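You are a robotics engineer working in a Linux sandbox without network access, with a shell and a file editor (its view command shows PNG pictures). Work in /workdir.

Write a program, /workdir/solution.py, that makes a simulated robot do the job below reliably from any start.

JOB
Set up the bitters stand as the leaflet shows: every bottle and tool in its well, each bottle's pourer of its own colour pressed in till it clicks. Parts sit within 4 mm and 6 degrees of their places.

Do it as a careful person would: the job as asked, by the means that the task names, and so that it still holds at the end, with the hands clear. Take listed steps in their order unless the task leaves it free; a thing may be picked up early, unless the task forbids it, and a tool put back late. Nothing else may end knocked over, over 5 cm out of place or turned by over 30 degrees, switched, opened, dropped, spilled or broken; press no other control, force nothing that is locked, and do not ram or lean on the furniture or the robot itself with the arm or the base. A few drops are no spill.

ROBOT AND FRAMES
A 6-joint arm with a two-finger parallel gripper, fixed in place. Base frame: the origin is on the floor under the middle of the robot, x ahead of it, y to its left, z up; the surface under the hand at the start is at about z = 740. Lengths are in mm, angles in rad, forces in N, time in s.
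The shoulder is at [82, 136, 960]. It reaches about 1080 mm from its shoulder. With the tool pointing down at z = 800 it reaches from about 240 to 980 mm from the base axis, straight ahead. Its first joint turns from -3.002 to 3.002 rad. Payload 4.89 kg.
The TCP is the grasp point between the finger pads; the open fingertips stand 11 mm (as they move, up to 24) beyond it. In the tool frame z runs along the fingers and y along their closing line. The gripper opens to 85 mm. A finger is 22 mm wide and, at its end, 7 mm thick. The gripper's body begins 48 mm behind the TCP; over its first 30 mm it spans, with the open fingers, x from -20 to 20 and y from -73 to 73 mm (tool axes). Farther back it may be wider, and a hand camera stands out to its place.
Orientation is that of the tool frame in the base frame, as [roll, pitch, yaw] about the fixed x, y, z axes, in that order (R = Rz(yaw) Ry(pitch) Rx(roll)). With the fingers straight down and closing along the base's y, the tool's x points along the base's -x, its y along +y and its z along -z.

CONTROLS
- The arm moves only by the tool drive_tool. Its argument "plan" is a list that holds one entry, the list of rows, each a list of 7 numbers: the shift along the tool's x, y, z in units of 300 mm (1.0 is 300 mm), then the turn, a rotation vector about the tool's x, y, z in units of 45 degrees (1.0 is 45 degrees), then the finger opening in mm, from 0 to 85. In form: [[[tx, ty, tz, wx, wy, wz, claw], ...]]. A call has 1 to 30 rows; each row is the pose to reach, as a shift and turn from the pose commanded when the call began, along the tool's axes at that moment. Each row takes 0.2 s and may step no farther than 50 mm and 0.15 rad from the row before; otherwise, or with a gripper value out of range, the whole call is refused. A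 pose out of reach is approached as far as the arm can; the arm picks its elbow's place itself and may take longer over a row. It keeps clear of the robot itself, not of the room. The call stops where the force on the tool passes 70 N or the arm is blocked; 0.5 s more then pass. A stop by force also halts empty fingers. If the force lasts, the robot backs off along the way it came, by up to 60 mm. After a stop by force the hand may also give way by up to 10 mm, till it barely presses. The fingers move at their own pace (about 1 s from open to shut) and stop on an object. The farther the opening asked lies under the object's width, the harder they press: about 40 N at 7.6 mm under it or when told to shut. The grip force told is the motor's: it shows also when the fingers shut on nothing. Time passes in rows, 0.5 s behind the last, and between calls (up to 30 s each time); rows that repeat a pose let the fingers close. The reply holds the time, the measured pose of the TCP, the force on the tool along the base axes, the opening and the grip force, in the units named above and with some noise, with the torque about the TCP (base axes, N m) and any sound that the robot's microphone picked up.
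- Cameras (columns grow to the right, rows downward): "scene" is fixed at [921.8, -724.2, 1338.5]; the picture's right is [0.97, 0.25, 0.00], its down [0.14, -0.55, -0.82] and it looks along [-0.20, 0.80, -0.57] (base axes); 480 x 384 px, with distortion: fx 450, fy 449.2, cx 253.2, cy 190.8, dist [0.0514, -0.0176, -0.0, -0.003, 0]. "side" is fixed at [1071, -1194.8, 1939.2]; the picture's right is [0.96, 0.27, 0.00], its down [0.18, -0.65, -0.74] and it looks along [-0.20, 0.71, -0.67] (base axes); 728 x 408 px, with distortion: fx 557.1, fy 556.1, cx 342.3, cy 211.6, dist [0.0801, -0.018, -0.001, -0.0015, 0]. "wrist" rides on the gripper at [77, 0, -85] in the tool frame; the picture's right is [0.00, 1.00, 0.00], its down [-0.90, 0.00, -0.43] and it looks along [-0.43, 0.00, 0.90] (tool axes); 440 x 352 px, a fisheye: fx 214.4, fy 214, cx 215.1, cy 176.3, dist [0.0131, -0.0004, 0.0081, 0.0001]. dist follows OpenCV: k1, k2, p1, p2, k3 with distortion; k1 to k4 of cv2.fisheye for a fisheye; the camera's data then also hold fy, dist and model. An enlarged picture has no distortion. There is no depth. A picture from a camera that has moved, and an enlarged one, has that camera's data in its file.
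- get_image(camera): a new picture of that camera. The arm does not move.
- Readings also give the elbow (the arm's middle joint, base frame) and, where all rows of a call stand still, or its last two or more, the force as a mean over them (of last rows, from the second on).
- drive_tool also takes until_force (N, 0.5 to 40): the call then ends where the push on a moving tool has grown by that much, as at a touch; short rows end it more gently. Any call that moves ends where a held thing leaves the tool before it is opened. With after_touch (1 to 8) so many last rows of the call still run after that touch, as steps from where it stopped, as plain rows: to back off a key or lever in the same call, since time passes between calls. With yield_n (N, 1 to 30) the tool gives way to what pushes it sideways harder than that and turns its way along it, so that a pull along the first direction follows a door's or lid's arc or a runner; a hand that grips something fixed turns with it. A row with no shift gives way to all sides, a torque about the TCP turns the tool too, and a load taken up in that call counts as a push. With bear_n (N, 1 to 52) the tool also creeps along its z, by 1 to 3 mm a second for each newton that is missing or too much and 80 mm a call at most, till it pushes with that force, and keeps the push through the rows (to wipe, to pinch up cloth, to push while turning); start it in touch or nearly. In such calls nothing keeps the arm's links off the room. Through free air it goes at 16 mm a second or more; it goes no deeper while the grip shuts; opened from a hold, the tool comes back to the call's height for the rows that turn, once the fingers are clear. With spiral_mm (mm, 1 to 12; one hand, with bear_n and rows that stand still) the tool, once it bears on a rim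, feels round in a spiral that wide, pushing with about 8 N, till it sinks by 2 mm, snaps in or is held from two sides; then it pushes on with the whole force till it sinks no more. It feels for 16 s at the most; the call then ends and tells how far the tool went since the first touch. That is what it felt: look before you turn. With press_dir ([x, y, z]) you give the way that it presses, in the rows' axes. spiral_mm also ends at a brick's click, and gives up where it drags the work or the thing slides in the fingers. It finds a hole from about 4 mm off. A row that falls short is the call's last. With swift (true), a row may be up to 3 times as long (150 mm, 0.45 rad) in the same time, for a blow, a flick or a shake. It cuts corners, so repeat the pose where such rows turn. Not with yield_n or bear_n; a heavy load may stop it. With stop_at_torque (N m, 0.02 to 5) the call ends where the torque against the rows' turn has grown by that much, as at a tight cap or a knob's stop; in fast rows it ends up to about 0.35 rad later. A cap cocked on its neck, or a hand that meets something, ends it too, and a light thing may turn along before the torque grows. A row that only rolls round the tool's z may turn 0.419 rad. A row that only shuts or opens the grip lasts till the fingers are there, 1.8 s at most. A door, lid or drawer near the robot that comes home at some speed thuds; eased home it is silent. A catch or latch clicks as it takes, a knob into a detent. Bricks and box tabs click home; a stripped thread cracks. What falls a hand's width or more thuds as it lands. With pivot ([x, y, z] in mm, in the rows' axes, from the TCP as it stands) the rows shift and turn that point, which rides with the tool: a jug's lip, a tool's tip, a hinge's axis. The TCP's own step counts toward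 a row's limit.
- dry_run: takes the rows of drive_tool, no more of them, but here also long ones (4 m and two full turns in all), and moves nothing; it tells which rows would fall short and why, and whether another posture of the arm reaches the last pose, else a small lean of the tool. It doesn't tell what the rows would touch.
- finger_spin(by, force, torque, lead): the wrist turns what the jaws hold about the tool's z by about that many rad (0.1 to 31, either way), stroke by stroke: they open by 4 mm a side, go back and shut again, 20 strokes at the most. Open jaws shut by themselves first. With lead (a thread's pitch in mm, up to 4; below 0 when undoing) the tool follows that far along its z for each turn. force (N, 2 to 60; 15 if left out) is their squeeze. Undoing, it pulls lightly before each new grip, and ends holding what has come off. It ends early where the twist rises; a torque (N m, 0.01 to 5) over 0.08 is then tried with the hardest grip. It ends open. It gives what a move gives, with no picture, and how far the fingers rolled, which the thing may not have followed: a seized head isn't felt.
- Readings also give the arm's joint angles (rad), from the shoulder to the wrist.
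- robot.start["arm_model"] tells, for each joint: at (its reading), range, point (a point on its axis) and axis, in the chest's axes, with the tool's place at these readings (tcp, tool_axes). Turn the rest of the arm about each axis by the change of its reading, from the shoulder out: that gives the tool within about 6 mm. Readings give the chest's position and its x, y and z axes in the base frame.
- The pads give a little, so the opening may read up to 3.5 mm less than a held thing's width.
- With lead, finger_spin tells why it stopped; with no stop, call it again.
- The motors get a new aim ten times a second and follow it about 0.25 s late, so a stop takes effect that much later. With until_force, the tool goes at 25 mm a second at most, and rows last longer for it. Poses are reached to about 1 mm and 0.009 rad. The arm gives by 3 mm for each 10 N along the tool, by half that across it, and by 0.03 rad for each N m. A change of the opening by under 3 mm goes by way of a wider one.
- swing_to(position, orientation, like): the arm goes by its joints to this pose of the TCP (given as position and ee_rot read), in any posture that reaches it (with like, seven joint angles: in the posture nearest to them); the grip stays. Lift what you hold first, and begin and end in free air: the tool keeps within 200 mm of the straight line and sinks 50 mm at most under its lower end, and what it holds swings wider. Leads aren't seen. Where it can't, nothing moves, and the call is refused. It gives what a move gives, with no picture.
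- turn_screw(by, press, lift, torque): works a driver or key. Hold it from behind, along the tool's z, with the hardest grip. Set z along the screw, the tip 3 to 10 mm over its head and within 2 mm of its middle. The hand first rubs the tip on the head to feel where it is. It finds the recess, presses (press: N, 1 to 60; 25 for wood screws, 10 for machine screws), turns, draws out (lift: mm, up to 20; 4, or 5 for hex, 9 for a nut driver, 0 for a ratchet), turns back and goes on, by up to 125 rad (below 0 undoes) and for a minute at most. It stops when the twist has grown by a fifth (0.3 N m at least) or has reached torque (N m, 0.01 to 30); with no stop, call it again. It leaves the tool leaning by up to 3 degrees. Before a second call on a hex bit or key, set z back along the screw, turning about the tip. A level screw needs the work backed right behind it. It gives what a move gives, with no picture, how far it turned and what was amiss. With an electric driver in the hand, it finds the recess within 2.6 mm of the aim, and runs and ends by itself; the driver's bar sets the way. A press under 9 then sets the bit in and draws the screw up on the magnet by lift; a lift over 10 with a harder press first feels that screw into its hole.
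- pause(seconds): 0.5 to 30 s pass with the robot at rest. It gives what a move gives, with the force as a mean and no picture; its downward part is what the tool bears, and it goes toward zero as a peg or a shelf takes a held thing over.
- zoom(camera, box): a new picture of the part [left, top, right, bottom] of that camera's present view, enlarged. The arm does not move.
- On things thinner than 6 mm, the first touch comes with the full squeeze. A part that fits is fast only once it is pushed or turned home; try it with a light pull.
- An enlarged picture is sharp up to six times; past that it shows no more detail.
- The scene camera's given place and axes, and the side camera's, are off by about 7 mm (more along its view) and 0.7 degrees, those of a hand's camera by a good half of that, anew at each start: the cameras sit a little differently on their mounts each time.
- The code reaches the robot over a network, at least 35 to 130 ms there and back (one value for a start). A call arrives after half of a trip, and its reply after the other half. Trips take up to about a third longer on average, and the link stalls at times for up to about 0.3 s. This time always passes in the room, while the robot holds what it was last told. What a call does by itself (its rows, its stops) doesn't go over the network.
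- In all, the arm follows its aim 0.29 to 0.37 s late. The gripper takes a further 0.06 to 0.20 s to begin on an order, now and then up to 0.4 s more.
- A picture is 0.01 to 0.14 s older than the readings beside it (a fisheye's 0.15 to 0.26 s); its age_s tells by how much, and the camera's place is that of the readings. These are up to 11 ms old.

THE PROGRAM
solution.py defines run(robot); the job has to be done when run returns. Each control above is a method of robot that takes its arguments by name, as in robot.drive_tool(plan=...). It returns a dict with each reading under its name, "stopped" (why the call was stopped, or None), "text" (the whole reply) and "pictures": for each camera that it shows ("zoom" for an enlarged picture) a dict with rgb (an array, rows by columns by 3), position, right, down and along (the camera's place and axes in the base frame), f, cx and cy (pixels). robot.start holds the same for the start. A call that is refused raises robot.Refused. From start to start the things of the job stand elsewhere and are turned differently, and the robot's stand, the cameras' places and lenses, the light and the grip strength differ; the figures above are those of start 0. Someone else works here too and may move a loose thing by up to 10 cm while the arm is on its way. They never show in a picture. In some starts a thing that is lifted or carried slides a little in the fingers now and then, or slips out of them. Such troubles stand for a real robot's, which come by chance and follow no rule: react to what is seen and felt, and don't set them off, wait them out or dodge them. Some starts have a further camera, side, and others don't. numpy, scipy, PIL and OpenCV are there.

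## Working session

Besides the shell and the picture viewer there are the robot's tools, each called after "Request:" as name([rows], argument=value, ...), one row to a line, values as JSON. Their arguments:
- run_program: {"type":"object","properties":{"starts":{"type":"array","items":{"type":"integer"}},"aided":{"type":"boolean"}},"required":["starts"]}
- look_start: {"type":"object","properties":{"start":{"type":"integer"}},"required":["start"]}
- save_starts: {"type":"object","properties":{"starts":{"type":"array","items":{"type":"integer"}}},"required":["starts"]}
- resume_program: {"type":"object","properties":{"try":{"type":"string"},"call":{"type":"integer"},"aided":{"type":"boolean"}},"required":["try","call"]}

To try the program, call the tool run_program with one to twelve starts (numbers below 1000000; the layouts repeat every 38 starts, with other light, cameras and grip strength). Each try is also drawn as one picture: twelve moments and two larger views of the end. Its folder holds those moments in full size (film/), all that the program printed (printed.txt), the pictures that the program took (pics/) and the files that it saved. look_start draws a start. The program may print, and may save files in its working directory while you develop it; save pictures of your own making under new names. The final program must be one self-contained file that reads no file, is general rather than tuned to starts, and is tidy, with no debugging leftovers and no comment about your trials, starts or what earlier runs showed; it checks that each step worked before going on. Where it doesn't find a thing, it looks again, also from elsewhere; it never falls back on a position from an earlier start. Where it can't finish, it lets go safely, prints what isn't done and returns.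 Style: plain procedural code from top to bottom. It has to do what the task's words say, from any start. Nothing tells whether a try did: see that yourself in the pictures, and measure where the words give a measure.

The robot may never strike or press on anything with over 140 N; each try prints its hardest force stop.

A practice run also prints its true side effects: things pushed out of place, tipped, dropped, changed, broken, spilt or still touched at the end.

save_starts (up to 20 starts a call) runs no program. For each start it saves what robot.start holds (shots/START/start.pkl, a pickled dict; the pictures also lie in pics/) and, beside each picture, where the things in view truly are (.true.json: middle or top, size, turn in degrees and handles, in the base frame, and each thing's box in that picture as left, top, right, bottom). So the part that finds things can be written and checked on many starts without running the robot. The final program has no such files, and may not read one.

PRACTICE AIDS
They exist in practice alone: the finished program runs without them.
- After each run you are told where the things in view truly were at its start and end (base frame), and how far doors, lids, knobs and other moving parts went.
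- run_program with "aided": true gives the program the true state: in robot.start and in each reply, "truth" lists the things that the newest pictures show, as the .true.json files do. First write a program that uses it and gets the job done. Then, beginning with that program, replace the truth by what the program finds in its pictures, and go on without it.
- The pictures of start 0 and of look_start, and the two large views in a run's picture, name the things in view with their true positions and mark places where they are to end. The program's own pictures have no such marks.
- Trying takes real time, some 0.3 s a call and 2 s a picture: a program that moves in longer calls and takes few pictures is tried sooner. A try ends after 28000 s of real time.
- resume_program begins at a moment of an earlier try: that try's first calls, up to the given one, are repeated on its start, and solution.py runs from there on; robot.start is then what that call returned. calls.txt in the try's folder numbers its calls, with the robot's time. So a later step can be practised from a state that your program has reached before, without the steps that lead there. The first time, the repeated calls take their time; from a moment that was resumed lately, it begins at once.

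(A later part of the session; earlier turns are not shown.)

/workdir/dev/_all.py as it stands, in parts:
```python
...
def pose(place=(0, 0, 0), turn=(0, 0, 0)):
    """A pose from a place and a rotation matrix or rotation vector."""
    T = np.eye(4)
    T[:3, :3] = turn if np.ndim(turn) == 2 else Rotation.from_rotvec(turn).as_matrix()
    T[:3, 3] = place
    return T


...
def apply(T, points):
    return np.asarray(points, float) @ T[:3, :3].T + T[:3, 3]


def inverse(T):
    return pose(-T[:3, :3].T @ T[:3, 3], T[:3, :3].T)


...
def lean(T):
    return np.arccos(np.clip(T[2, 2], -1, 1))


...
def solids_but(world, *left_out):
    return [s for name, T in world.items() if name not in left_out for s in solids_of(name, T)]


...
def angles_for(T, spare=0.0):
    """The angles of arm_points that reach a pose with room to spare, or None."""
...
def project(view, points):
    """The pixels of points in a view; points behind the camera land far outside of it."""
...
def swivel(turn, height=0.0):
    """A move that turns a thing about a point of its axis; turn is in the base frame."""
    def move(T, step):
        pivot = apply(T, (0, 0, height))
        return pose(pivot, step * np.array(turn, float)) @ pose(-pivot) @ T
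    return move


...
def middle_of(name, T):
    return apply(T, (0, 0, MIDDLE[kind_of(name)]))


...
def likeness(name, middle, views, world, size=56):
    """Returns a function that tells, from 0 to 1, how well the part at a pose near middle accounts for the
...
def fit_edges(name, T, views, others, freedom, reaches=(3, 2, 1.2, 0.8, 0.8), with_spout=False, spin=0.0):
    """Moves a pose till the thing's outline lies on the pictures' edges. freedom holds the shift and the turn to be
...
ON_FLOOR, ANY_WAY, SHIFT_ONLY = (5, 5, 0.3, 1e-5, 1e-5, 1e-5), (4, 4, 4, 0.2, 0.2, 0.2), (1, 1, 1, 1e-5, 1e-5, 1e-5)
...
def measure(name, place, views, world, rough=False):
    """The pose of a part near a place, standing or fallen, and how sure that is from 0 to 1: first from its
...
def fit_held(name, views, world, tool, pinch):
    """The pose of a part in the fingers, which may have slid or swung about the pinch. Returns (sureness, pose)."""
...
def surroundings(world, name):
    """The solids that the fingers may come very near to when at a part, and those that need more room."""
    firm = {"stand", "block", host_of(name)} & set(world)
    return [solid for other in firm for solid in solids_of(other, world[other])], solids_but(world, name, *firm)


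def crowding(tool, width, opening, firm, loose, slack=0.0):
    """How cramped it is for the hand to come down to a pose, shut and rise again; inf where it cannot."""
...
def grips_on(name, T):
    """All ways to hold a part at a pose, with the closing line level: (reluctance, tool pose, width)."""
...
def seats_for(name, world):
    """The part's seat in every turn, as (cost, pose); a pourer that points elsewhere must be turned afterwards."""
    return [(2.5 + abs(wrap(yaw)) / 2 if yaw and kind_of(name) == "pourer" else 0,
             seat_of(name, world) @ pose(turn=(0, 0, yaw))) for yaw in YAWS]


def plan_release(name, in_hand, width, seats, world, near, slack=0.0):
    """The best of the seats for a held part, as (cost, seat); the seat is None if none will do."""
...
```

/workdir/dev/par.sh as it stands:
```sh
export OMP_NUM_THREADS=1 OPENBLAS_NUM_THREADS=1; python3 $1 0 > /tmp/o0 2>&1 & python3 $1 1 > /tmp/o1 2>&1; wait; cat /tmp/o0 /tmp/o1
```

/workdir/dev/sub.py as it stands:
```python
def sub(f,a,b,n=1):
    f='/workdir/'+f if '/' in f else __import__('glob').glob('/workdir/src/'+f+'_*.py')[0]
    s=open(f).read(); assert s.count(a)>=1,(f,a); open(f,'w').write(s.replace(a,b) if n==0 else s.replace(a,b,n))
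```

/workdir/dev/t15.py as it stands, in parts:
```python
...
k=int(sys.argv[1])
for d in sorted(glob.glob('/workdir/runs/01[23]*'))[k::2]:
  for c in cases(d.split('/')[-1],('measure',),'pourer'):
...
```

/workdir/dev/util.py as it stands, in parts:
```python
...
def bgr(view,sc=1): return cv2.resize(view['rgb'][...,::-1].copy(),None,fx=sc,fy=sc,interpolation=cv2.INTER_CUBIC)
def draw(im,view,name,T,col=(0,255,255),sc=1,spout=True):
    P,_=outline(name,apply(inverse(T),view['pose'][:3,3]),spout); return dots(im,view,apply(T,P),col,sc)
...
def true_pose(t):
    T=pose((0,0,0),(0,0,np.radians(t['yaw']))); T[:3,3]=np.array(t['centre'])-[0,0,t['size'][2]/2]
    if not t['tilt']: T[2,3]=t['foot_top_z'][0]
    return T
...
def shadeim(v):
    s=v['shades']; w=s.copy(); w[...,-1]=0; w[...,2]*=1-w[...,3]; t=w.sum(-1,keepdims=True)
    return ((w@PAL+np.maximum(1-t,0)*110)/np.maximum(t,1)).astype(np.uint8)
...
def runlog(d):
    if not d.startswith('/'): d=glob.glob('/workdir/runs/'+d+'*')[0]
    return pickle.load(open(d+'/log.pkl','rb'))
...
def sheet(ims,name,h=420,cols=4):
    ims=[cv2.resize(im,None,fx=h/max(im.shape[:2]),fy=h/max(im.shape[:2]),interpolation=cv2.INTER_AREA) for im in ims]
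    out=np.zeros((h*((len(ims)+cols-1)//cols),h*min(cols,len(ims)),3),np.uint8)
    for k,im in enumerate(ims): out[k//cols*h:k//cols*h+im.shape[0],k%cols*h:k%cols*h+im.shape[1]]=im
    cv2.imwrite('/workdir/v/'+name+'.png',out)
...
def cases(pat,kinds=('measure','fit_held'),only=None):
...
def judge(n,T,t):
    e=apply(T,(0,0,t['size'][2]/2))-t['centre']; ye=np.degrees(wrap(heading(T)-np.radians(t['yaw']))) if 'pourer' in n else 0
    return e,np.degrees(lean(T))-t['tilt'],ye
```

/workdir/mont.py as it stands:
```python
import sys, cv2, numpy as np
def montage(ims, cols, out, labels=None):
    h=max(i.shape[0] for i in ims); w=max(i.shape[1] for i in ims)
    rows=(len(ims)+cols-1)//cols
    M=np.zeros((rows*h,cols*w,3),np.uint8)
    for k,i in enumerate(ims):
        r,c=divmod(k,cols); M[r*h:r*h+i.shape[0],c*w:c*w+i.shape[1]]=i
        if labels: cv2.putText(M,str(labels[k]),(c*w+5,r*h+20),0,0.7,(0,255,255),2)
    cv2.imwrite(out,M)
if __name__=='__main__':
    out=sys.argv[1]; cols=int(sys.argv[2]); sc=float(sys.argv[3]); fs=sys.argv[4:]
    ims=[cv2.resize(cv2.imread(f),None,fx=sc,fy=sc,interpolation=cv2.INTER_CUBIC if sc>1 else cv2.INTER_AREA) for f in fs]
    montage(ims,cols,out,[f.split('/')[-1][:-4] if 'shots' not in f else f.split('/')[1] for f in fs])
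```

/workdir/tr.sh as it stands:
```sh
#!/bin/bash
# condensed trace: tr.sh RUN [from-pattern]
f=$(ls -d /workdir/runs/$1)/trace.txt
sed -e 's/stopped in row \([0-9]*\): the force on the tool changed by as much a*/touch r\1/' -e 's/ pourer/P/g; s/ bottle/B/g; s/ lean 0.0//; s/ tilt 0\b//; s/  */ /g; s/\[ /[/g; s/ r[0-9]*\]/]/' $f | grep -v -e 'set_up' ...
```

```bash
cd /workdir/dev && cat > t16.py <<'E'
from util import *
ims=[]
for c in cases('013_start13',('measure',),'green pourer'):
    t=c['truth']
    if t['tilt']>0: continue
    n=c['name']; v=c['views'][-1]; W=c['world']
    q,T=measure(n,middle_of(n,W[n]),[v],W)
    print(c['tag'],judge(n,T,t))
    u=project(v,apply(T,(0,0,48))).round().astype(int)
    for a in (0,1):
        im=bgr(v,3)
        if a: 
            draw(im,v,n,T,sc=3); T2=pose(T[:3,3],(0,0,np.radians(t['yaw']))); draw(im,v,n,T2,(0,0,255),sc=3)
        ims.append(im[max(0,3*u[1]-210):3*u[1]+210,max(0,3*u[0]-210):3*u[0]+210])
sheet(ims,'a')
E
python3 t16.py
```

```text
13:204 (array([-0.63,  1.68, -0.45]), np.float64(0.0), np.float64(0.7500000017767893))
13:206 (array([-0.63,  1.83, -0.36]), np.float64(0.0), np.float64(2.749999974004952))
13:211 (array([-0.73,  1.74, -0.38]), np.float64(8.537736462515939e-07), np.float64(4.749999973701657))
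13:223 (array([-0.66,  1.55, -0.33]), np.float64(0.0), np.float64(4.249999969383334))
```

View /workdir/v/a.png

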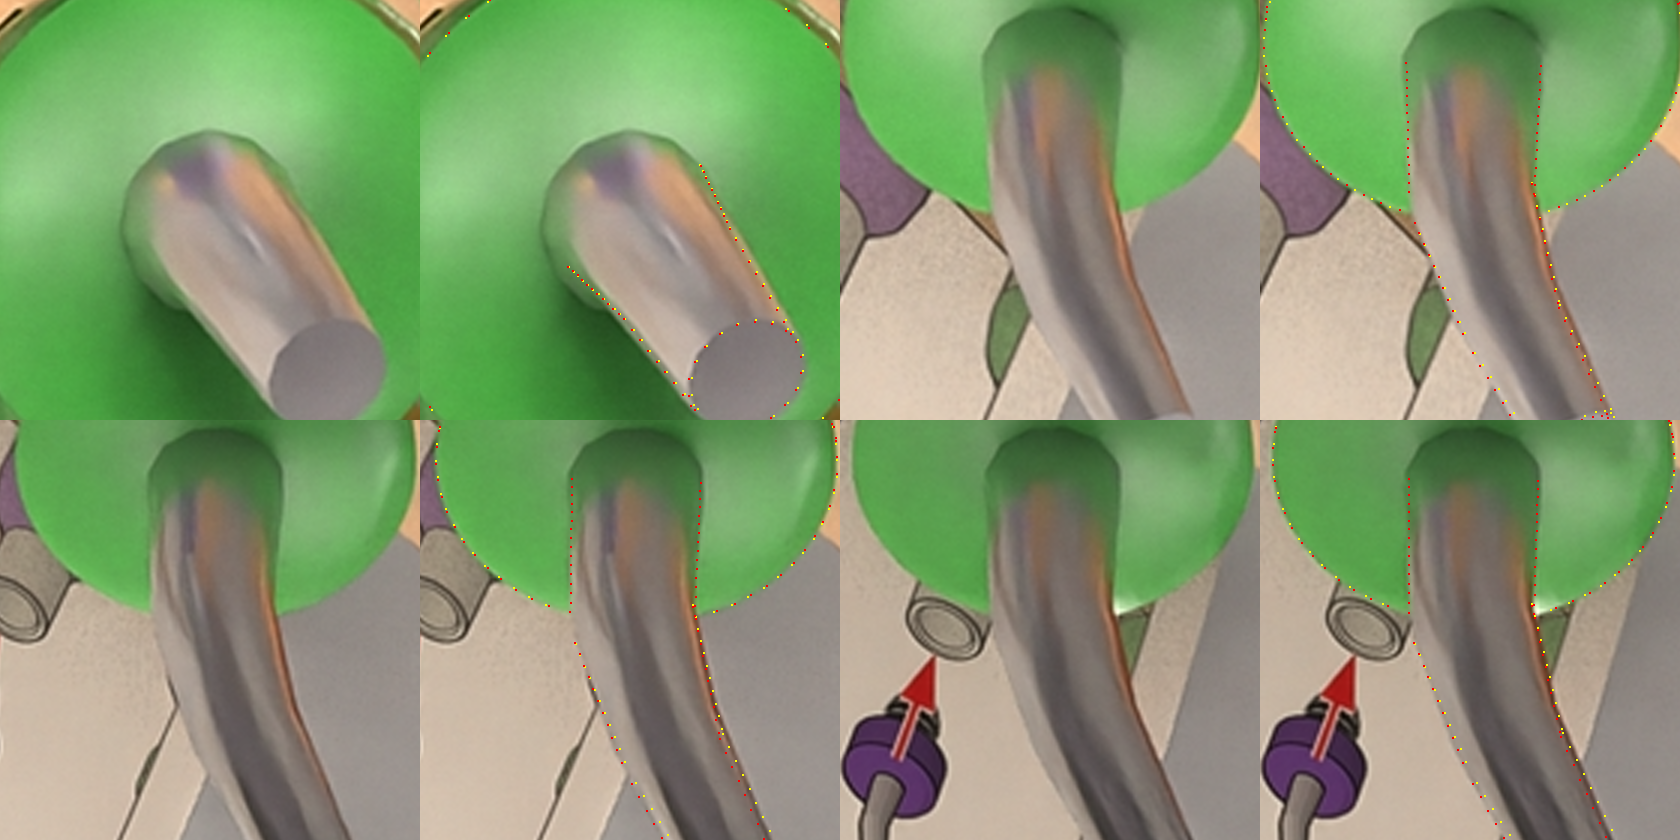

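```bash
cd /workdir && python3 - <<'E'
import numpy as np,re
R=np.array([[float(x) for x in re.search(r'z (\d+) ye +(\S+) az +(\S+) off +(\S+) d (\d+)',l).groups()] for l in open('/tmp/t15.txt') if ' ye ' in l])
for a,b in((0,12),(12,22),(22,34),(34,50),(50,90)):
    m=(R[:,3]>=a)&(R[:,3]<b); print(a,b,m.sum(),R[m,1].mean().round(2),R[m,1].std().round(2),np.abs(R[m,1]).max())
E
./tr.sh 013_start23 190 285
```

```text
0 12 7 0.31 0.31 0.8
12 22 39 -0.11 0.6 1.7
22 34 77 0.07 0.82 1.8
34 50 14 0.89 1.74 4.7
50 90 7 -0.9 1.33 2.2
[192 382s] measure 1v 0.84 greenP [497.6 49.2 754.3] lean 90.6 yaw -89 err [1.1 0.2 -1.1] tilt 90 yaw -88.0
[196 397s] measure 2v 0.75 greenP [497.5 49.5 758. ] lean 89.5 yaw -89 err [1. 0.4 3.2] tilt 90 yaw -88.0
[201 416s] measure 3v 0.78 greenP [497.6 49.5 758. ] lean 89.7 yaw -89 err [1.1 0.4 3.2] tilt 90 yaw -88.0
[201 416s] grip > greenP cost 3.9 w30 open 48 tilt 43
[212 450s] grip True w30.1 tcp err [-0.2 -0.3 0. ]
[214 453s] fit_held 1v 0.86 greenP [499.6 50.1 909.8] lean 88.6 yaw -91 err [2.1 0.9 1.6] tilt 90 yaw -89.0 change [0.4 0.5 -2.3]
[217 461s] fit_held 1v 0.94 greenP [689. 161. 893.2] lean 0.9 yaw -48 err [0.4 -1.4 1.7] tilt 1 yaw 59.0 change [-0.1 1. -0.3]
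[228 472s] ~ touch r7 ['heard: snap'] [693.5 144.4 891.4] [-0.2, 1.2, 1.0] w 30.1
[228 474s] lower left 1.8 xy [0.6 -0.8] F [-0.2 1.2 1. ] M [0.07, -0.01, 0.01]
[231 477s] measure 1v 0.92 greenP [690.2 160.5 855.5] yaw 57 err [0.2 2.5 -0. ] yaw 59.0
[231 477s] examine > greenP
[233 482s] measure 2v 0.93 greenP [690.3 159.1 856. ] yaw 59 err [0.3 1.1 0.5] yaw 59.0
[233 482s] confirm_seated greenP False
[233 482s] twist_and_press > greenP
[238 488s] measure 1v 0.97 greenP [689.9 159.7 855.3] yaw 58 err [-0.1 1.7 -0.2] yaw 59.0
[238 488s] grip > greenP cost -1.8 w30 open 42
[245 501s] grip True w29.4 tcp err [0.1 -0.1 0.3]
[249 509s] measure 1v 0.95 greenP [689.3 159.3 855.3] yaw -46 err [1.3 1.3 -0.2] yaw -47.0
[249 509s] confirm_seated greenP True
[249 509s] fetch > purpleP
[254 516s] measure 1v 0.99 purpleP [542.9 -44. 740. ] yaw -101 err [0.9 1. 0.5] yaw -100.0
[254 516s] grip > purpleP cost 0.9 w30 open 48
[261 533s] grip True w29.8 tcp err [0.3 -0.7 -0.6]
[263 536s] fit_held 1v 0.94 purpleP [543.6 -45.8 885.5] lean 0.7 yaw -102 err [1.4 0.8 1. ] tilt 1 yaw -111.0 change [0.2 0.5 0.7]
[265 541s] fit_held 1v 0.94 purpleP [742.8 103.1 892.8] lean 0.3 yaw -48 err [0.8 1.2 0.3] yaw -56.0 change [0.3 0.5 -0. ]
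[274 550s] ~ touch r7 ['heard: snap'] [743.3 100.9 893.6] [-0.1, 0.6, 0.8] w 29.5
[274 552s] lower left 0.6 xy [0.3 -0.9] F [-0.1 0.6 0.8] M [-0.02, 0.01, 0.01]
[277 556s] measure 1v 0.99 purpleP [743.7 102.5 855.2] yaw -54 err [0.7 1.5 -0.3] yaw -56.0
[277 556s] examine > purpleP
[280 563s] measure 2v 0.65 purpleP [743.7 102.4 855.4] yaw -55 err [0.7 1.4 -0.1] yaw -56.0
[280 563s] confirm_seated purpleP False
[280 563s] twist_and_press > purpleP
[285 572s] measure 1v 0.94 purpleP [744.7 100.7 855.2] yaw -56 err [1.7 -0.3 -0.3] yaw -56.0
[285 572s] grip > purpleP cost 0.1 w30 open 42
```

```bash
cd /workdir && ./tr.sh 013_start4 55 150; ./tr.sh 013_start37 305 345
```

```text
[56 115s] measure 1v 0.79 greenB [432.3 53.2 740. ] yaw 0 err [0.3 -0.8 0.5]
[56 115s] grip > greenB cost 0.0 w25 open 43
[64 130s] grip True w25.6 tcp err [-0.1 -0.1 0.8]
[66 132s] fit_held 1v 0.85 greenB [431.8 53. 790.8] lean 0.7 yaw 0 err [0.4 -0.6 0.3] change [-0.3 -0.3 0.1]
[68 137s] fit_held 1v 0.91 greenB [644. 110.5 801.8] lean 0.3 yaw 15 err [1. -0.1 1.3] tilt 1 change [0.1 0. 0.8]
[73 142s] ~ touch r10 [] [641.9 111.7 880.1] [-0.3, 0.4, -2.1] w 25.6
[73 145s] lower left 1.0 xy [0.4 -0.8] F [-0.3 0.4 -2.1] M [-0.01, -0.01, 0.0]
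[76 148s] measure 1v 0.70 greenB [643.9 109.9 748. ] yaw -0 err [0.9 -1.1 0.5]
[76 148s] examine > greenB
[79 157s] measure 2v 0.45 greenB [643.8 111.8 748. ] yaw -0 err [0.8 0.8 0.5]
[82 170s] measure 3v 0.43 greenB [642.4 111.3 748.1] yaw -0 err [-0.6 0.3 0.6]
[82 170s] confirm_seated greenB False
[82 170s] fetch > greenB
[87 183s] measure 1v 0.63 greenB [642.2 110.5 748. ] yaw 0 err [-0.8 -0.5 0.5]
[91 194s] measure 2v 0.45 greenB [642. 111.2 748. ] yaw 0 err [-1. 0.2 0.5]
[95 208s] measure 3v 0.42 greenB [642.2 111. 748. ] yaw 0 err [-0.8 -0. 0.5]
[98 224s] measure 3v 0.52 greenB [643.8 111.7 748.1] yaw -0 err [0.8 0.7 0.6]
[101 239s] check_parts ['orangeP']
[101 239s] search_again > {'orangeP'}
[112 262s] search_parts 
 0.97 orangeP [800. -247.4 740. ] yaw 0 err [1. 0.6 0.5] yaw 73.0
[116 274s] measure 3v 0.52 greenB [644.3 110.5 747.9] yaw -0 err [1.3 -0.5 0.4]
[117 274s] measure 1v 0.58 greenB [642.6 111.2 748.1] yaw -0 err [-0.4 0.2 0.6]
[117 274s] examine > greenB
[120 293s] measure 2v 0.49 greenB [643. 112. 748.1] yaw 0 err [0. 1. 0.6]
[123 307s] measure 3v 0.41 greenB [643. 111.8 748.1] yaw 0 err [0. 0.8 0.6]
[123 307s] confirm_seated greenB False
[123 307s] fetch > greenB
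[128 321s] measure 1v 0.75 greenB [643.6 109.8 748. ] yaw 0 err [0.6 -1.2 0.5]
[129 321s] measure 1v 0.76 greenB [643.6 109.7 748. ] yaw -0 err [0.6 -1.3 0.5]
[129 321s] confirm_seated greenB True
[129 321s] fetch > purpleB
[134 330s] measure 1v 0.79 purpleB [503.7 -8.5 740. ] yaw 0 err [0.7 -0.5 0.5]
[134 330s] grip > purpleB cost 0.0 w25 open 43
[140 344s] grip True w25.4 tcp err [-0. 0.5 -0.4]
[142 346s] fit_held 1v 0.84 purpleB [502.9 -9. 790.3] lean 0.6 yaw 0 err [0.4 -1.4 -0.2] change [-0.6 -0.6 -0. ]
[144 351s] fit_held 1v 0.91 purpleB [699.9 54. 802.3] lean 0.4 yaw 15 err [0.9 -0.6 0.8] tilt 1 change [0.6 -0.2 0.5]
[150 357s] ~ touch r10 [] [696.9 57.5 878.8] [-0.4, 0.4, -2.4] w 25.4
[150 360s] lower left 0.6 xy [0.2 0.2] F [-0.4 0.4 -2.4] M [0.02, 0.0, 0.0]
[305 592s] measure 1v 0.97 mister [574.7 4.4 748. ] yaw 0 err [-1.3 0.4 -0. ]
[305 592s] confirm_seated mister True
[305 592s] fetch > thimble
[310 598s] measure 1v 0.93 thimble [731.2 -222.7 740.1] yaw 0 err [-0.8 0.3 0.6]
[310 598s] grip > thimble cost 0.1 w40 open 58
[318 618s] grip False w57.6 tcp err [-1.1 0.1 106.4]
[318 618s] fetch > thimble
[322 622s] check_parts ['thimble']
[322 622s] search_again > {'thimble'}
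[333 644s] check_parts ['thimble']
[333 644s] search_parts 
 0.94 thimble [681.8 -162.8 740. ] yaw 0 err [-0.2 -0.8 0.5]
[338 654s] measure 1v 0.87 thimble [681.7 -163. 740.1] yaw 0 err [-0.3 -1. 0.6]
[338 654s] grip > thimble cost 0.8 w40 open 58
[345 670s] grip True w39.4 tcp err [0.1 -0.4 0.1]
```

```bash
cd /workdir/dev && cat > t16.py <<'E'
from util import *
ims=[]
for c in cases('013_start4',('measure',),'green bottle'):
    if c['tag'] not in ('4:76','4:79','4:82','4:87'): continue
    t=c['truth']
    n=c['name']; v=c['views'][-1]; W=c['world']
    q,T=measure(n,middle_of(n,W[n]),[v],W)
    col=likeness(n,middle_of(n,T),[v],W)(T); sh=fit_edges(n,T,[v],solids_but(W,n),ON_FLOOR,(0.8,))[1]
    print(c['tag'],q,col,sh,judge(n,T,t))
    im=bgr(v); ims.append(draw(im,v,n,T)); ims.append(shadeim(v))
sheet(ims,'a')
E
python3 t16.py
```

```text
4:76 0.6978951241624983 0.5732784 0.881578947368421 (array([ 0.86, -1.1 ,  0.54]), np.float64(0.0), 0)
4:79 0.5214225717838978 0.44367972 0.8389261744966443 (array([0.49, 0.73, 0.52]), np.float64(0.0), 0)
4:82 0.6023988857964017 0.5148617 0.8344370860927153 (array([-0.78,  0.15,  0.56]), np.float64(0.0), 0)
4:87 0.6306878105799357 0.50775236 0.8866666666666667 (array([-0.78, -0.48,  0.54]), np.float64(0.0), 0)
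```

View /workdir/v/a.png

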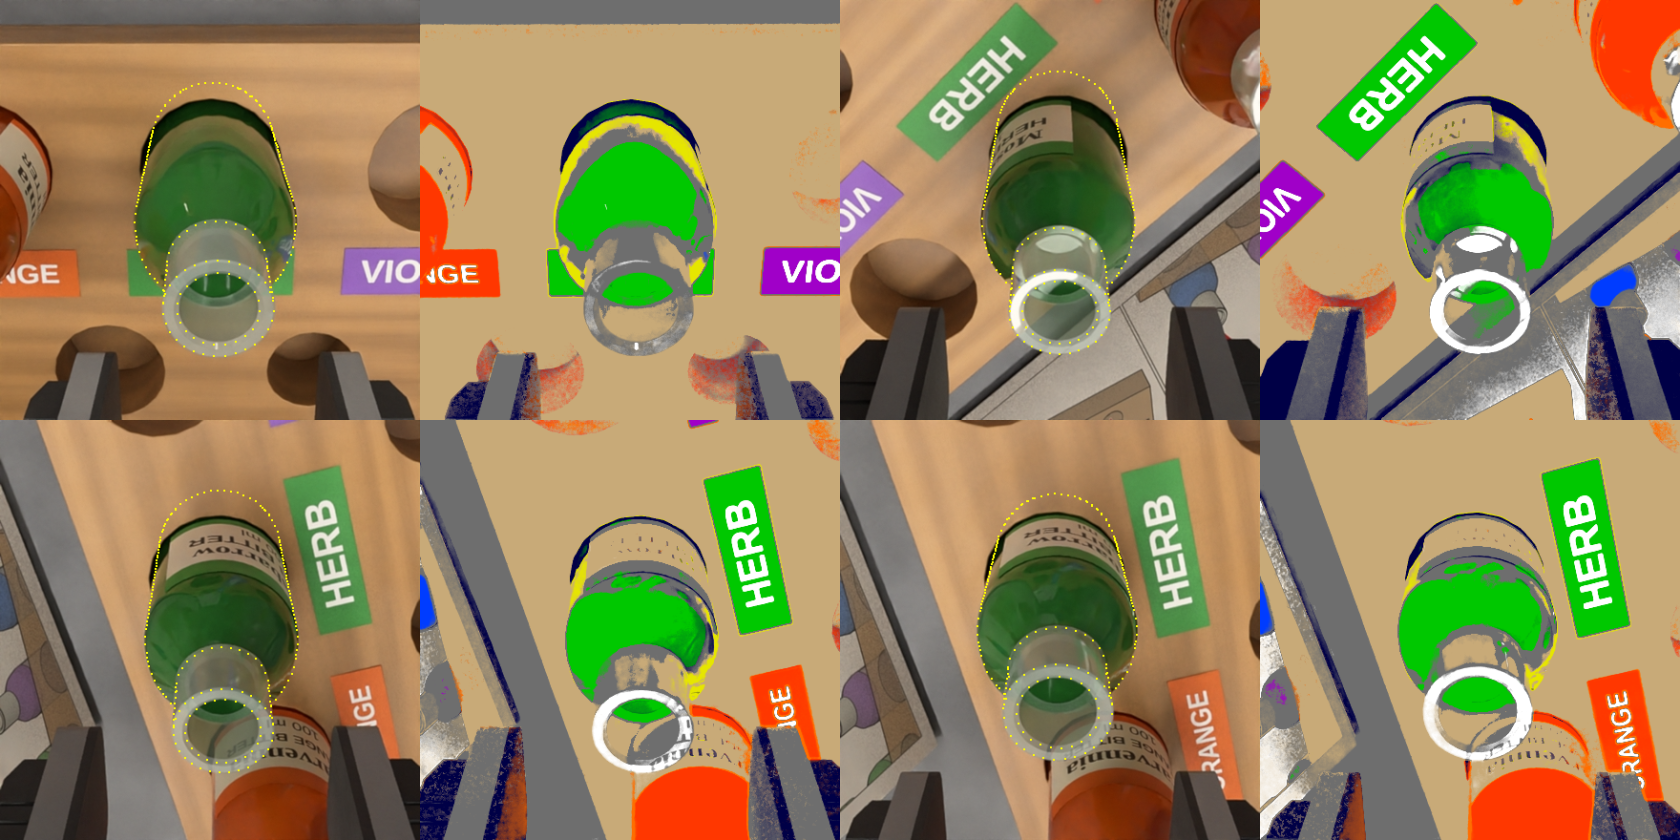

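```bash
cd /workdir/dev && cat > t16.py <<'E'
from util import *
ims=[]
for c in cases('013_start2',('fit_held',),'blue pourer'):
    if c['tag'] not in ('2:277','2:279','2:285','2:303'): continue
    t=c['truth']
    n=c['name']; v=c['views'][-1]; W=c['world']
    q,T=fit_held(n,[v],W,c['tcp'],c['pinch'])
    print(c['tag'],q,judge(n,T,t))
    im=bgr(v); ims.append(draw(im,v,n,T))
    best=(0,)
    for yaw in (0,-0.35,0.35,-.7,.7):
      for a in ((0,0,0),(.15,0,0),(-.15,0,0),(0,.15,0),(0,-.15,0)):
        g=swivel(a,40)(W[n]@pose(turn=(0,0,yaw)),1)
        T,s=fit_edges(n,g,[v],solids_but(W,n),(2,2,2,.2,.2,.3),(3,3,2,2,1.2,.8,.6),True)
        if s>best[0]: best=(s,T,yaw,a)
    print('   ',best[0],best[2:],judge(n,best[1],t))
    ims.append(draw(bgr(v),v,n,best[1]))
sheet(ims,'a')
E
python3 t16.py
```

```text
2:277 0.5263157894736842 (array([ 1.44, -0.36, -2.43]), np.float64(-5.0070397181988255), np.float64(-19.99208636156432))
    0.8775510204081632 (0.7, (0, 0, 0)) (array([-0.12,  1.58, -1.63]), np.float64(-7.652380154337209), np.float64(40.28391630969573))
2:279 0.72 (array([ 0.78, -0.34, -2.44]), np.float64(-10.578042176603857), np.float64(-20.02849665534083))
    0.84375 (0, (0, 0, 0)) (array([ 0.35,  0.54, -2.11]), np.float64(-9.346531651001829), np.float64(-19.50189207482999))
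2:285 0.78125 (array([-0.36,  0.05, -2.64]), np.float64(-9.543614178068246), np.float64(-19.85152896611282))
    0.8615384615384616 (0.35, (0, 0, 0)) (array([-0.38,  0.16, -2.84]), np.float64(-9.555864260685427), np.float64(-0.8616530283139535))
2:303 0.828125 (array([-0.22,  0.35, -2.43]), np.float64(-9.750080223396074), np.float64(-20.137371397978132))
    0.828125 (-0.35, (0, 0, 0)) (array([-0.25,  0.41, -2.4 ]), np.float64(-9.793254871518068), np.float64(-38.4459970031964))
```

View /workdir/v/a.png

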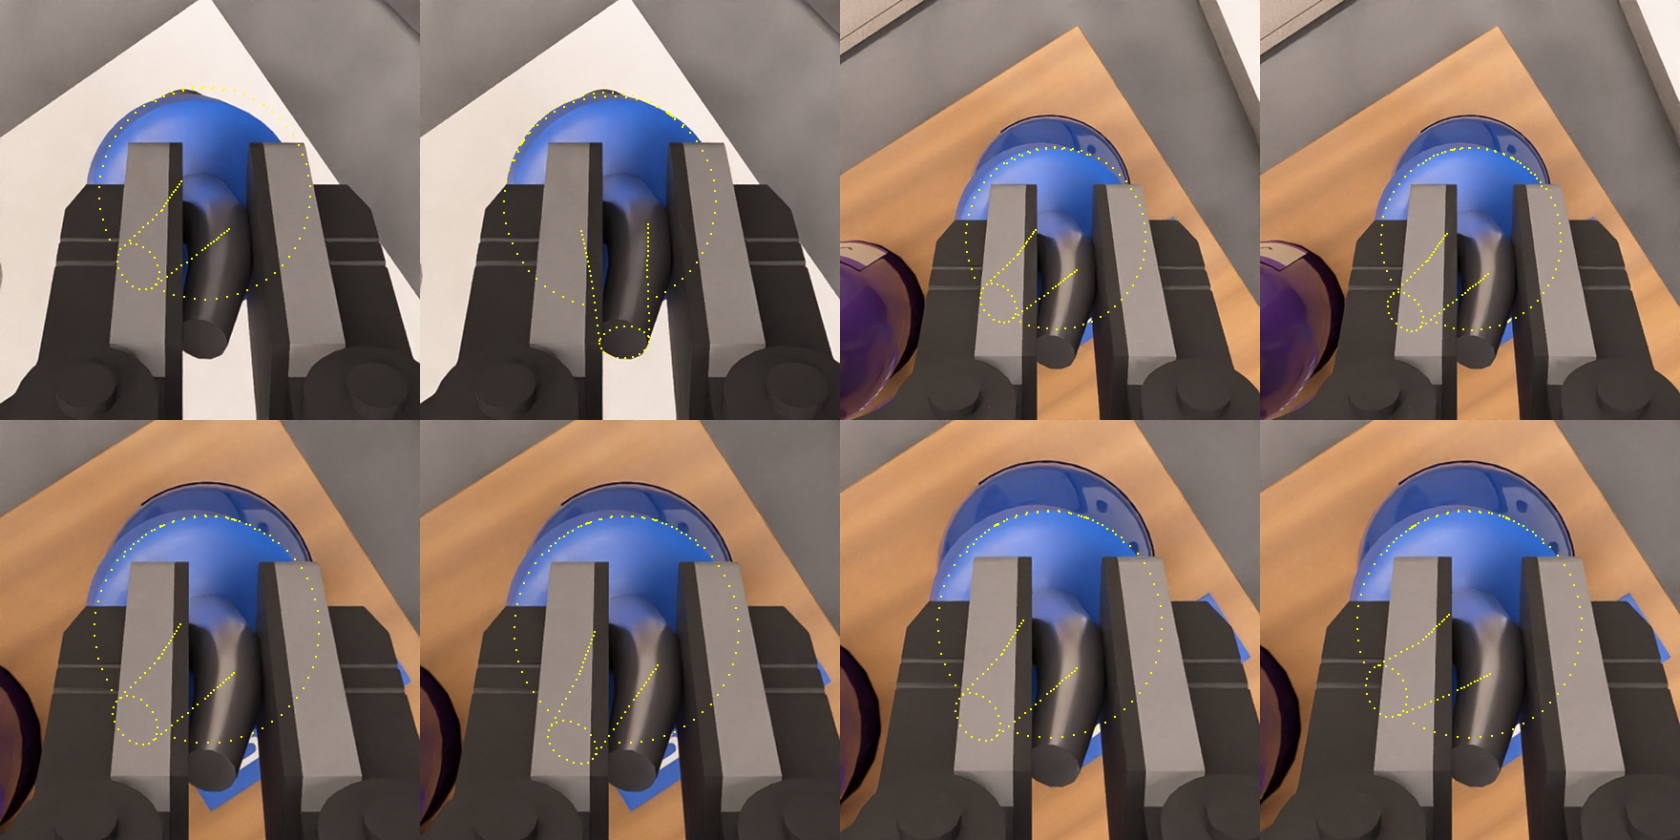

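```bash
cd /workdir/dev && cat t7.py; cat > t17.py <<'E'
from util import *
L=runlog('013_start2'); e=[e for e in L if e['call']==268][0]; W=e['world']; n='blue pourer'
print({k:v[:3,3].round() for k,v in W.items()})
firm,loose=surroundings(W,n)
for cost,tool,w in grips_on(n,W[n]):
    if angles_for(tool,0) is not None:
        c=crowding(tool,w,w+11,firm,loose); c2=crowding(tool,w,w+11,firm,loose,1.6)
        if np.isfinite(c2): print(w,f"{cost:.1f} tilt {180-np.degrees(lean(tool)):.0f} y.x {tool[:3,1]@W[n][:3,0]:.2f}",c,c2,angles_for(tool,0).round(2),plan_release(n,inverse(tool)@W[n],w,seats_for(n,W),W,tool)[0])
E
python3 t17.py | head -50
```

```text
from util import *
import _all,os

def desc(n,p,seats,W):
    c,tool,w,op=p; ih=inverse(tool)@W[n]; _,seat=plan_release(n,ih,w,seats,W,tool)
    return seat,f'\n   {n} cost {c:.1f} lean {np.degrees(lean(W[n])):.0f} w{w}+{op-w} tilt {180-np.degrees(lean(tool)):.0f} {180-np.degrees(lean(seat@inverse(ih))):.0f} twist {np.degrees(wrap(heading(seat)-heading(W["stand"]))):.0f} at {seat[:2,3].round()}'
for d in DATA[int(sys.argv[1])::2]:
    W=pickle.load(open(d+'/W2.pkl','rb')); ground=[T[:3,3] for n,T in W.items() if n!='leaflet']
    near=tool_pose((600,0,1000),np.pi); o=[]; t0=time.time()
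    for n in ORDER:
        seats=seats_for(n,W); p=plan_move(n,seats,W,near)
        if p is None:
            A=seats_aside(n,W,ground); p=plan_move(n,A,W,near)
            if p is None: o.append(f'\n   {n} NONE {len(A)}')
            else:
                seat,t=desc(n,p,A,W); W[n]=seat; o.append(t+' ASIDE'); p=plan_move(n,seats,W,near)
        if p and p[0]>4: o.append(desc(n,p,seats,W)[1])
        W[n]=seat_of(n,W)
    print(d.split('start')[1],round(time.time()-t0),*o)Traceback (most recent call last):
  File "/workdir/dev/t17.py", line 2, in <module>
    L=runlog('013_start2'); e=[e for e in L if e['call']==268][0]; W=e['world']; n='blue pourer'
                              ~~~~~~~~~~~~~~~~~~~~~~~~~~~~~~~~^^^
IndexError: list index out of range
```

```bash
cd /workdir/dev && python3 - <<'E'
from sub import sub
sub('dev/util.py',"d=glob.glob('/workdir/runs/'+d+'*')[0]","d=sorted(glob.glob('/workdir/runs/'+d+'*'))[0]")
E
python3 t17.py | head -50
```

```text
{'stand': array([785., -14., 740.]), 'leaflet': array([1037.,   51.,  740.]), 'block': array([ 988., -179.,  740.]), 'orange bottle': array([729.,  97., 748.]), 'green bottle': array([783.,  41., 748.]), 'purple bottle': array([841., -14., 748.]), 'blue bottle': array([895., -70., 748.]), 'thimble': array([ 693., -142.,  740.]), 'muddler': array([ 862., -297.,  740.]), 'mister': array([ 905., -269.,  740.]), 'orange pourer': array([730.,  97., 855.]), 'green pourer': array([783.,  41., 855.]), 'blue pourer': array([1036., -190.,  749.]), 'purple pourer': array([840., -15., 855.])}
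9 5.8 tilt 52 y.x 0.26 0.0 0.0 [-0.47  1.23  0.9   0.75  1.02  2.63] 1.4504973068199434
9 5.6 tilt 43 y.x 0.00 0.0 0.0 [-0.4   1.19  0.91  0.71  1.3   2.84] 0.8182495302821541
9 5.6 tilt 43 y.x 0.26 0.0 0.0 [-0.45  1.21  0.84  0.62  1.11  2.58] 1.3525626124838994
9 5.6 tilt 43 y.x 0.50 0.0 0.0 [-0.48  1.26  0.69  0.46  0.96  2.28] 2.816125917857778
9 5.6 tilt 43 y.x 0.71 0.0 0.0 [-0.5   1.38  0.4   0.25  0.86  1.95] 0.7770940038845142
9 5.6 tilt 43 y.x -0.50 0.0 0.0 [-0.29  1.22  0.85  0.74  1.73 -2.97] 0.14879009097765578
9 5.4 tilt 34 y.x 0.00 0.0 0.0 [-0.38  1.2   0.78  0.57  1.36  2.82] 0.8103882580164188
9 5.4 tilt 34 y.x 0.26 0.0 0.0 [-0.42  1.22  0.71  0.49  1.21  2.55] 1.288165167742992
9 5.4 tilt 34 y.x 0.50 0.0 0.0 [-0.45  1.28  0.56  0.37  1.08  2.26] 2.816150687962832
9 5.4 tilt 34 y.x 0.71 inf 0.0 [-0.47  1.44  0.19  0.21  1.    1.94] 0.7252048536137381
9 5.4 tilt 34 y.x -0.50 0.0 0.0 [-0.29  1.23  0.73  0.59  1.7  -2.95] 0.14639417528575818
9 5.2 tilt 26 y.x 0.00 0.0 0.0 [-0.37  1.25  0.58  0.42  1.41  2.81] 0.8063525332591898
9 5.2 tilt 26 y.x 0.26 0.0 0.0 [-0.4   1.28  0.5   0.36  1.3   2.53] 1.2543007197291964
9 5.2 tilt 26 y.x 0.50 0.0 0.0 [-0.42  1.37  0.31  0.28  1.21  2.25] 2.815774198875651
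9 5.2 tilt 26 y.x -0.71 0.0 0.0 [-0.27  1.34  0.4   0.4   1.79 -2.67] 0.14694568011576387
9 5.2 tilt 26 y.x -0.50 0.0 0.0 [-0.3   1.28  0.54  0.44  1.67 -2.94] 0.143144504272519
9 5.3 tilt 26 y.x 0.71 0.0 0.0 [-0.27  1.34  0.4   0.4   1.79  0.47] 0.1469456801157638
9 5.3 tilt 26 y.x 0.50 0.0 0.0 [-0.3   1.28  0.54  0.44  1.67  0.2 ] 0.14314450427251904
9 5.3 tilt 26 y.x 0.26 0.0 0.0 [-0.34  1.25  0.59  0.45  1.54 -0.07] 0.13898362688975982
9 5.3 tilt 26 y.x 0.00 0.0 0.0 [-0.37  1.25  0.58  0.42  1.41 -0.34] 0.1361252628177482
9 5.3 tilt 26 y.x -0.26 0.0 0.0 [-0.4   1.28  0.5   0.36  1.3  -0.61] 0.13547593306270483
9 5.3 tilt 26 y.x -0.50 0.0 0.0 [-0.42  1.37  0.31  0.28  1.21 -0.9 ] 0.13700010578005045
9 5.5 tilt 34 y.x 0.50 0.0 0.0 [-0.29  1.23  0.73  0.59  1.7   0.19] 0.14639417528575818
9 5.5 tilt 34 y.x 0.26 0.0 0.0 [-0.34  1.2   0.79  0.6   1.53 -0.06] 0.13759741002810924
9 5.5 tilt 34 y.x 0.00 0.0 0.0 [-0.38  1.2   0.78  0.57  1.36 -0.32] 0.13208953806051907
9 5.5 tilt 34 y.x -0.26 0.0 0.0 [-0.42  1.22  0.71  0.49  1.21 -0.59] 0.13138493492223025
9 5.5 tilt 34 y.x -0.71 inf 0.026730241722282402 [-0.47  1.44  0.19  0.21  1.   -1.2 ] 0.1424266595909862
9 5.8 tilt 43 y.x 0.50 0.0 0.0 [-0.29  1.22  0.85  0.74  1.73  0.18] 0.14879009097765575
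9 5.8 tilt 43 y.x 0.26 0.0 0.0 [-0.34  1.19  0.91  0.75  1.52 -0.06] 0.13322804407029273
9 5.8 tilt 43 y.x 0.00 0.0 0.0 [-0.4   1.19  0.91  0.71  1.3  -0.3 ] 1.7476404470685234
9 5.8 tilt 43 y.x -0.26 0.0382705645138143 0.0382705645138143 [-0.45  1.21  0.84  0.62  1.11 -0.56] 0.12355561348257188
9 5.8 tilt 43 y.x -0.71 1.0859995321199984 1.0859995321199984 [-0.5   1.38  0.4   0.25  0.86 -1.2 ] 0.14467161045114024
9 6.1 tilt 52 y.x -0.26 0.044873537297138874 0.044873537297138874 [-0.47  1.23  0.9   0.75  1.02 -0.51] 0.11140696771488719
```

```bash
cd /workdir/dev && cat t6.py; cat > t18.py <<'E'
from util import *
k=int(sys.argv[1])
for d in sorted(glob.glob('/workdir/runs/01[23]*'))[k::2]:
  for c in cases(d.split('/')[-1],('measure',)):
    t=c['truth']; n=c['name']
    if t['tilt']>0 or 'pourer' in n: continue
    v=c['views'][-1]; W=c['world']; T=true_pose(t); T[2,3]+=0.0
    T,sh=fit_edges(n,T,[v],solids_but(W,n),ON_FLOOR,(2,1.2,.8))
    col=likeness(n,middle_of(n,T),[v],W)(T)
    print(c['tag'],n.replace(' ','_'),int(T[2,3]>744),round(float(col),2),round(sh,2))
E
cat > st18.py <<'E'
import numpy as np,collections
D=collections.defaultdict(list)
for l in open('/tmp/t18.txt'):
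    p=l.split(); D[p[1],p[2]].append([float(p[3]),float(p[4])])
for k in sorted(D): a=np.array(D[k]); print(k,len(a),'colour',np.nanmin(a[:,0]),np.nanmedian(a[:,0]).round(2),'share',a[:,1].min(),np.median(a[:,1]).round(2))
E
bash par.sh t18.py > /tmp/t18.txt; python3 st18.py; python3 - <<'E'
from sub import sub
sub('c','"green": (100, 140, 0.2)','"green": (70, 140, 0.2)')
E
bash par.sh t18.py > /tmp/t18.txt; python3 st18.py | grep green
```

```text
from util import *
ims=[]
for d in DATA[int(sys.argv[1])::2]:
    D=getlog(d); W0=pickle.load(open(d+'/W.pkl','rb')); o=[]; t0=time.time()
    W={k:W0[k] for k in ('stand','leaflet','block')}
    V=[sort_colours(v,W) for v in D['log'] if v['tag'] in('survey','stand')]; S=search_parts(PARTS,V,W); t1=time.time()
    pickle.dump(W,open(d+'/W.pkl','wb'))
    for n in PARTS:
        t=D['truth'][n]; vs=[sort_colours(v,W) for v in D['log'] if v['tag']==n]
        if n not in W: o.append(n+' MISSING'); continue
        e=apply(W[n],(0,0,t['size'][2]/2))-t['centre']
        if np.linalg.norm(e)>3 or S[n]<0.6 or abs(np.degrees(lean(W[n]))-t['tilt'])>12: o.append(f"\n   survey {n} {e.round(1)} {S[n]:.2f} t{np.degrees(lean(W[n])):.0f}/{t['tilt']}")
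        q,T=measure(n,middle_of(n,W[n]),vs,W); e=apply(T,(0,0,t['size'][2]/2))-t['centre']
        ye=np.degrees(wrap(heading(T)-np.radians(t['yaw']))) if 'pourer' in n else 0
        if np.hypot(*e[:2])>1.8 or q<0.65 or abs(ye)>3 or t['tilt'] or lean(T)>0.01: o.append(f"\n   close {n} {e.round(1)} {q:.2f} t{np.degrees(lean(T)):.0f}/{t['tilt']} y{ye:.0f}")
    print(D['n'],round(t1-t0),round(time.time()-t1),*o)
('blue_bottle', '0') 12 colour 0.64 0.71 share 0.85 0.89
('blue_bottle', '1') 12 colour 0.6 0.66 share 0.77 0.87
('green_bottle', '0') 16 colour 0.56 0.64 share 0.79 0.88
('green_bottle', '1') 36 colour 0.41 0.51 share 0.78 0.89
('mister', '0') 17 colour 0.41 0.67 share 0.96 0.99
('mister', '1') 17 colour 0.24 0.66 share 0.35 0.97
('muddler', '0') 11 colour 0.67 0.72 share 0.95 0.98
('muddler', '1') 11 colour 0.67 0.73 share 0.94 0.96
('orange_bottle', '0') 12 colour 0.61 0.65 share 0.83 0.88
('orange_bottle', '1') 12 colour 0.79 0.82 share 0.84 0.87
('purple_bottle', '0') 12 colour 0.62 0.67 share 0.86 0.88
('purple_bottle', '1') 16 colour 0.53 0.62 share 0.83 0.86
('thimble', '0') 12 colour 0.83 0.89 share 0.86 0.9
('thimble', '1') 11 colour 0.88 0.91 share 0.73 0.91
('green_bottle', '0') 16 colour 0.58 0.66 share 0.79 0.88
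('green_bottle', '1') 36 colour 0.66 0.72 share 0.78 0.89
```

```bash
cd /workdir/dev && grep mister /tmp/t18.txt | sort -k4,4g | head -8; cat > t16.py <<'E'
from util import *
ims=[]
tags=[l.split()[0] for l in sorted((l for l in open('/tmp/t18.txt') if 'mister' in l),key=lambda l:float(l.split()[3]))[:6]]
for tag in tags:
  for c in cases('01[23]_start'+tag.split(':')[0],('measure',),'mister'):
    if c['tag']!=tag: continue
    t=c['truth']
    n=c['name']; v=c['views'][-1]; W=c['world']
    T,sh=fit_edges(n,true_pose(t),[v],solids_but(W,n),ON_FLOOR,(2,1.2,.8))
    im=bgr(v); ims.append(draw(im,v,n,T)); ims.append(shadeim(v))
sheet(ims,'a',h=350)
E
python3 t16.py
```

```text
2:417 mister 1 0.24 0.96
7:396 mister 1 0.26 1.0
17:439 mister 1 0.27 1.0
6:277 mister 1 0.3 0.99
2:414 mister 1 0.4 0.99
2:393 mister 0 0.41 0.97
0:340 mister 1 0.42 0.97
3:406 mister 0 0.45 0.99
```

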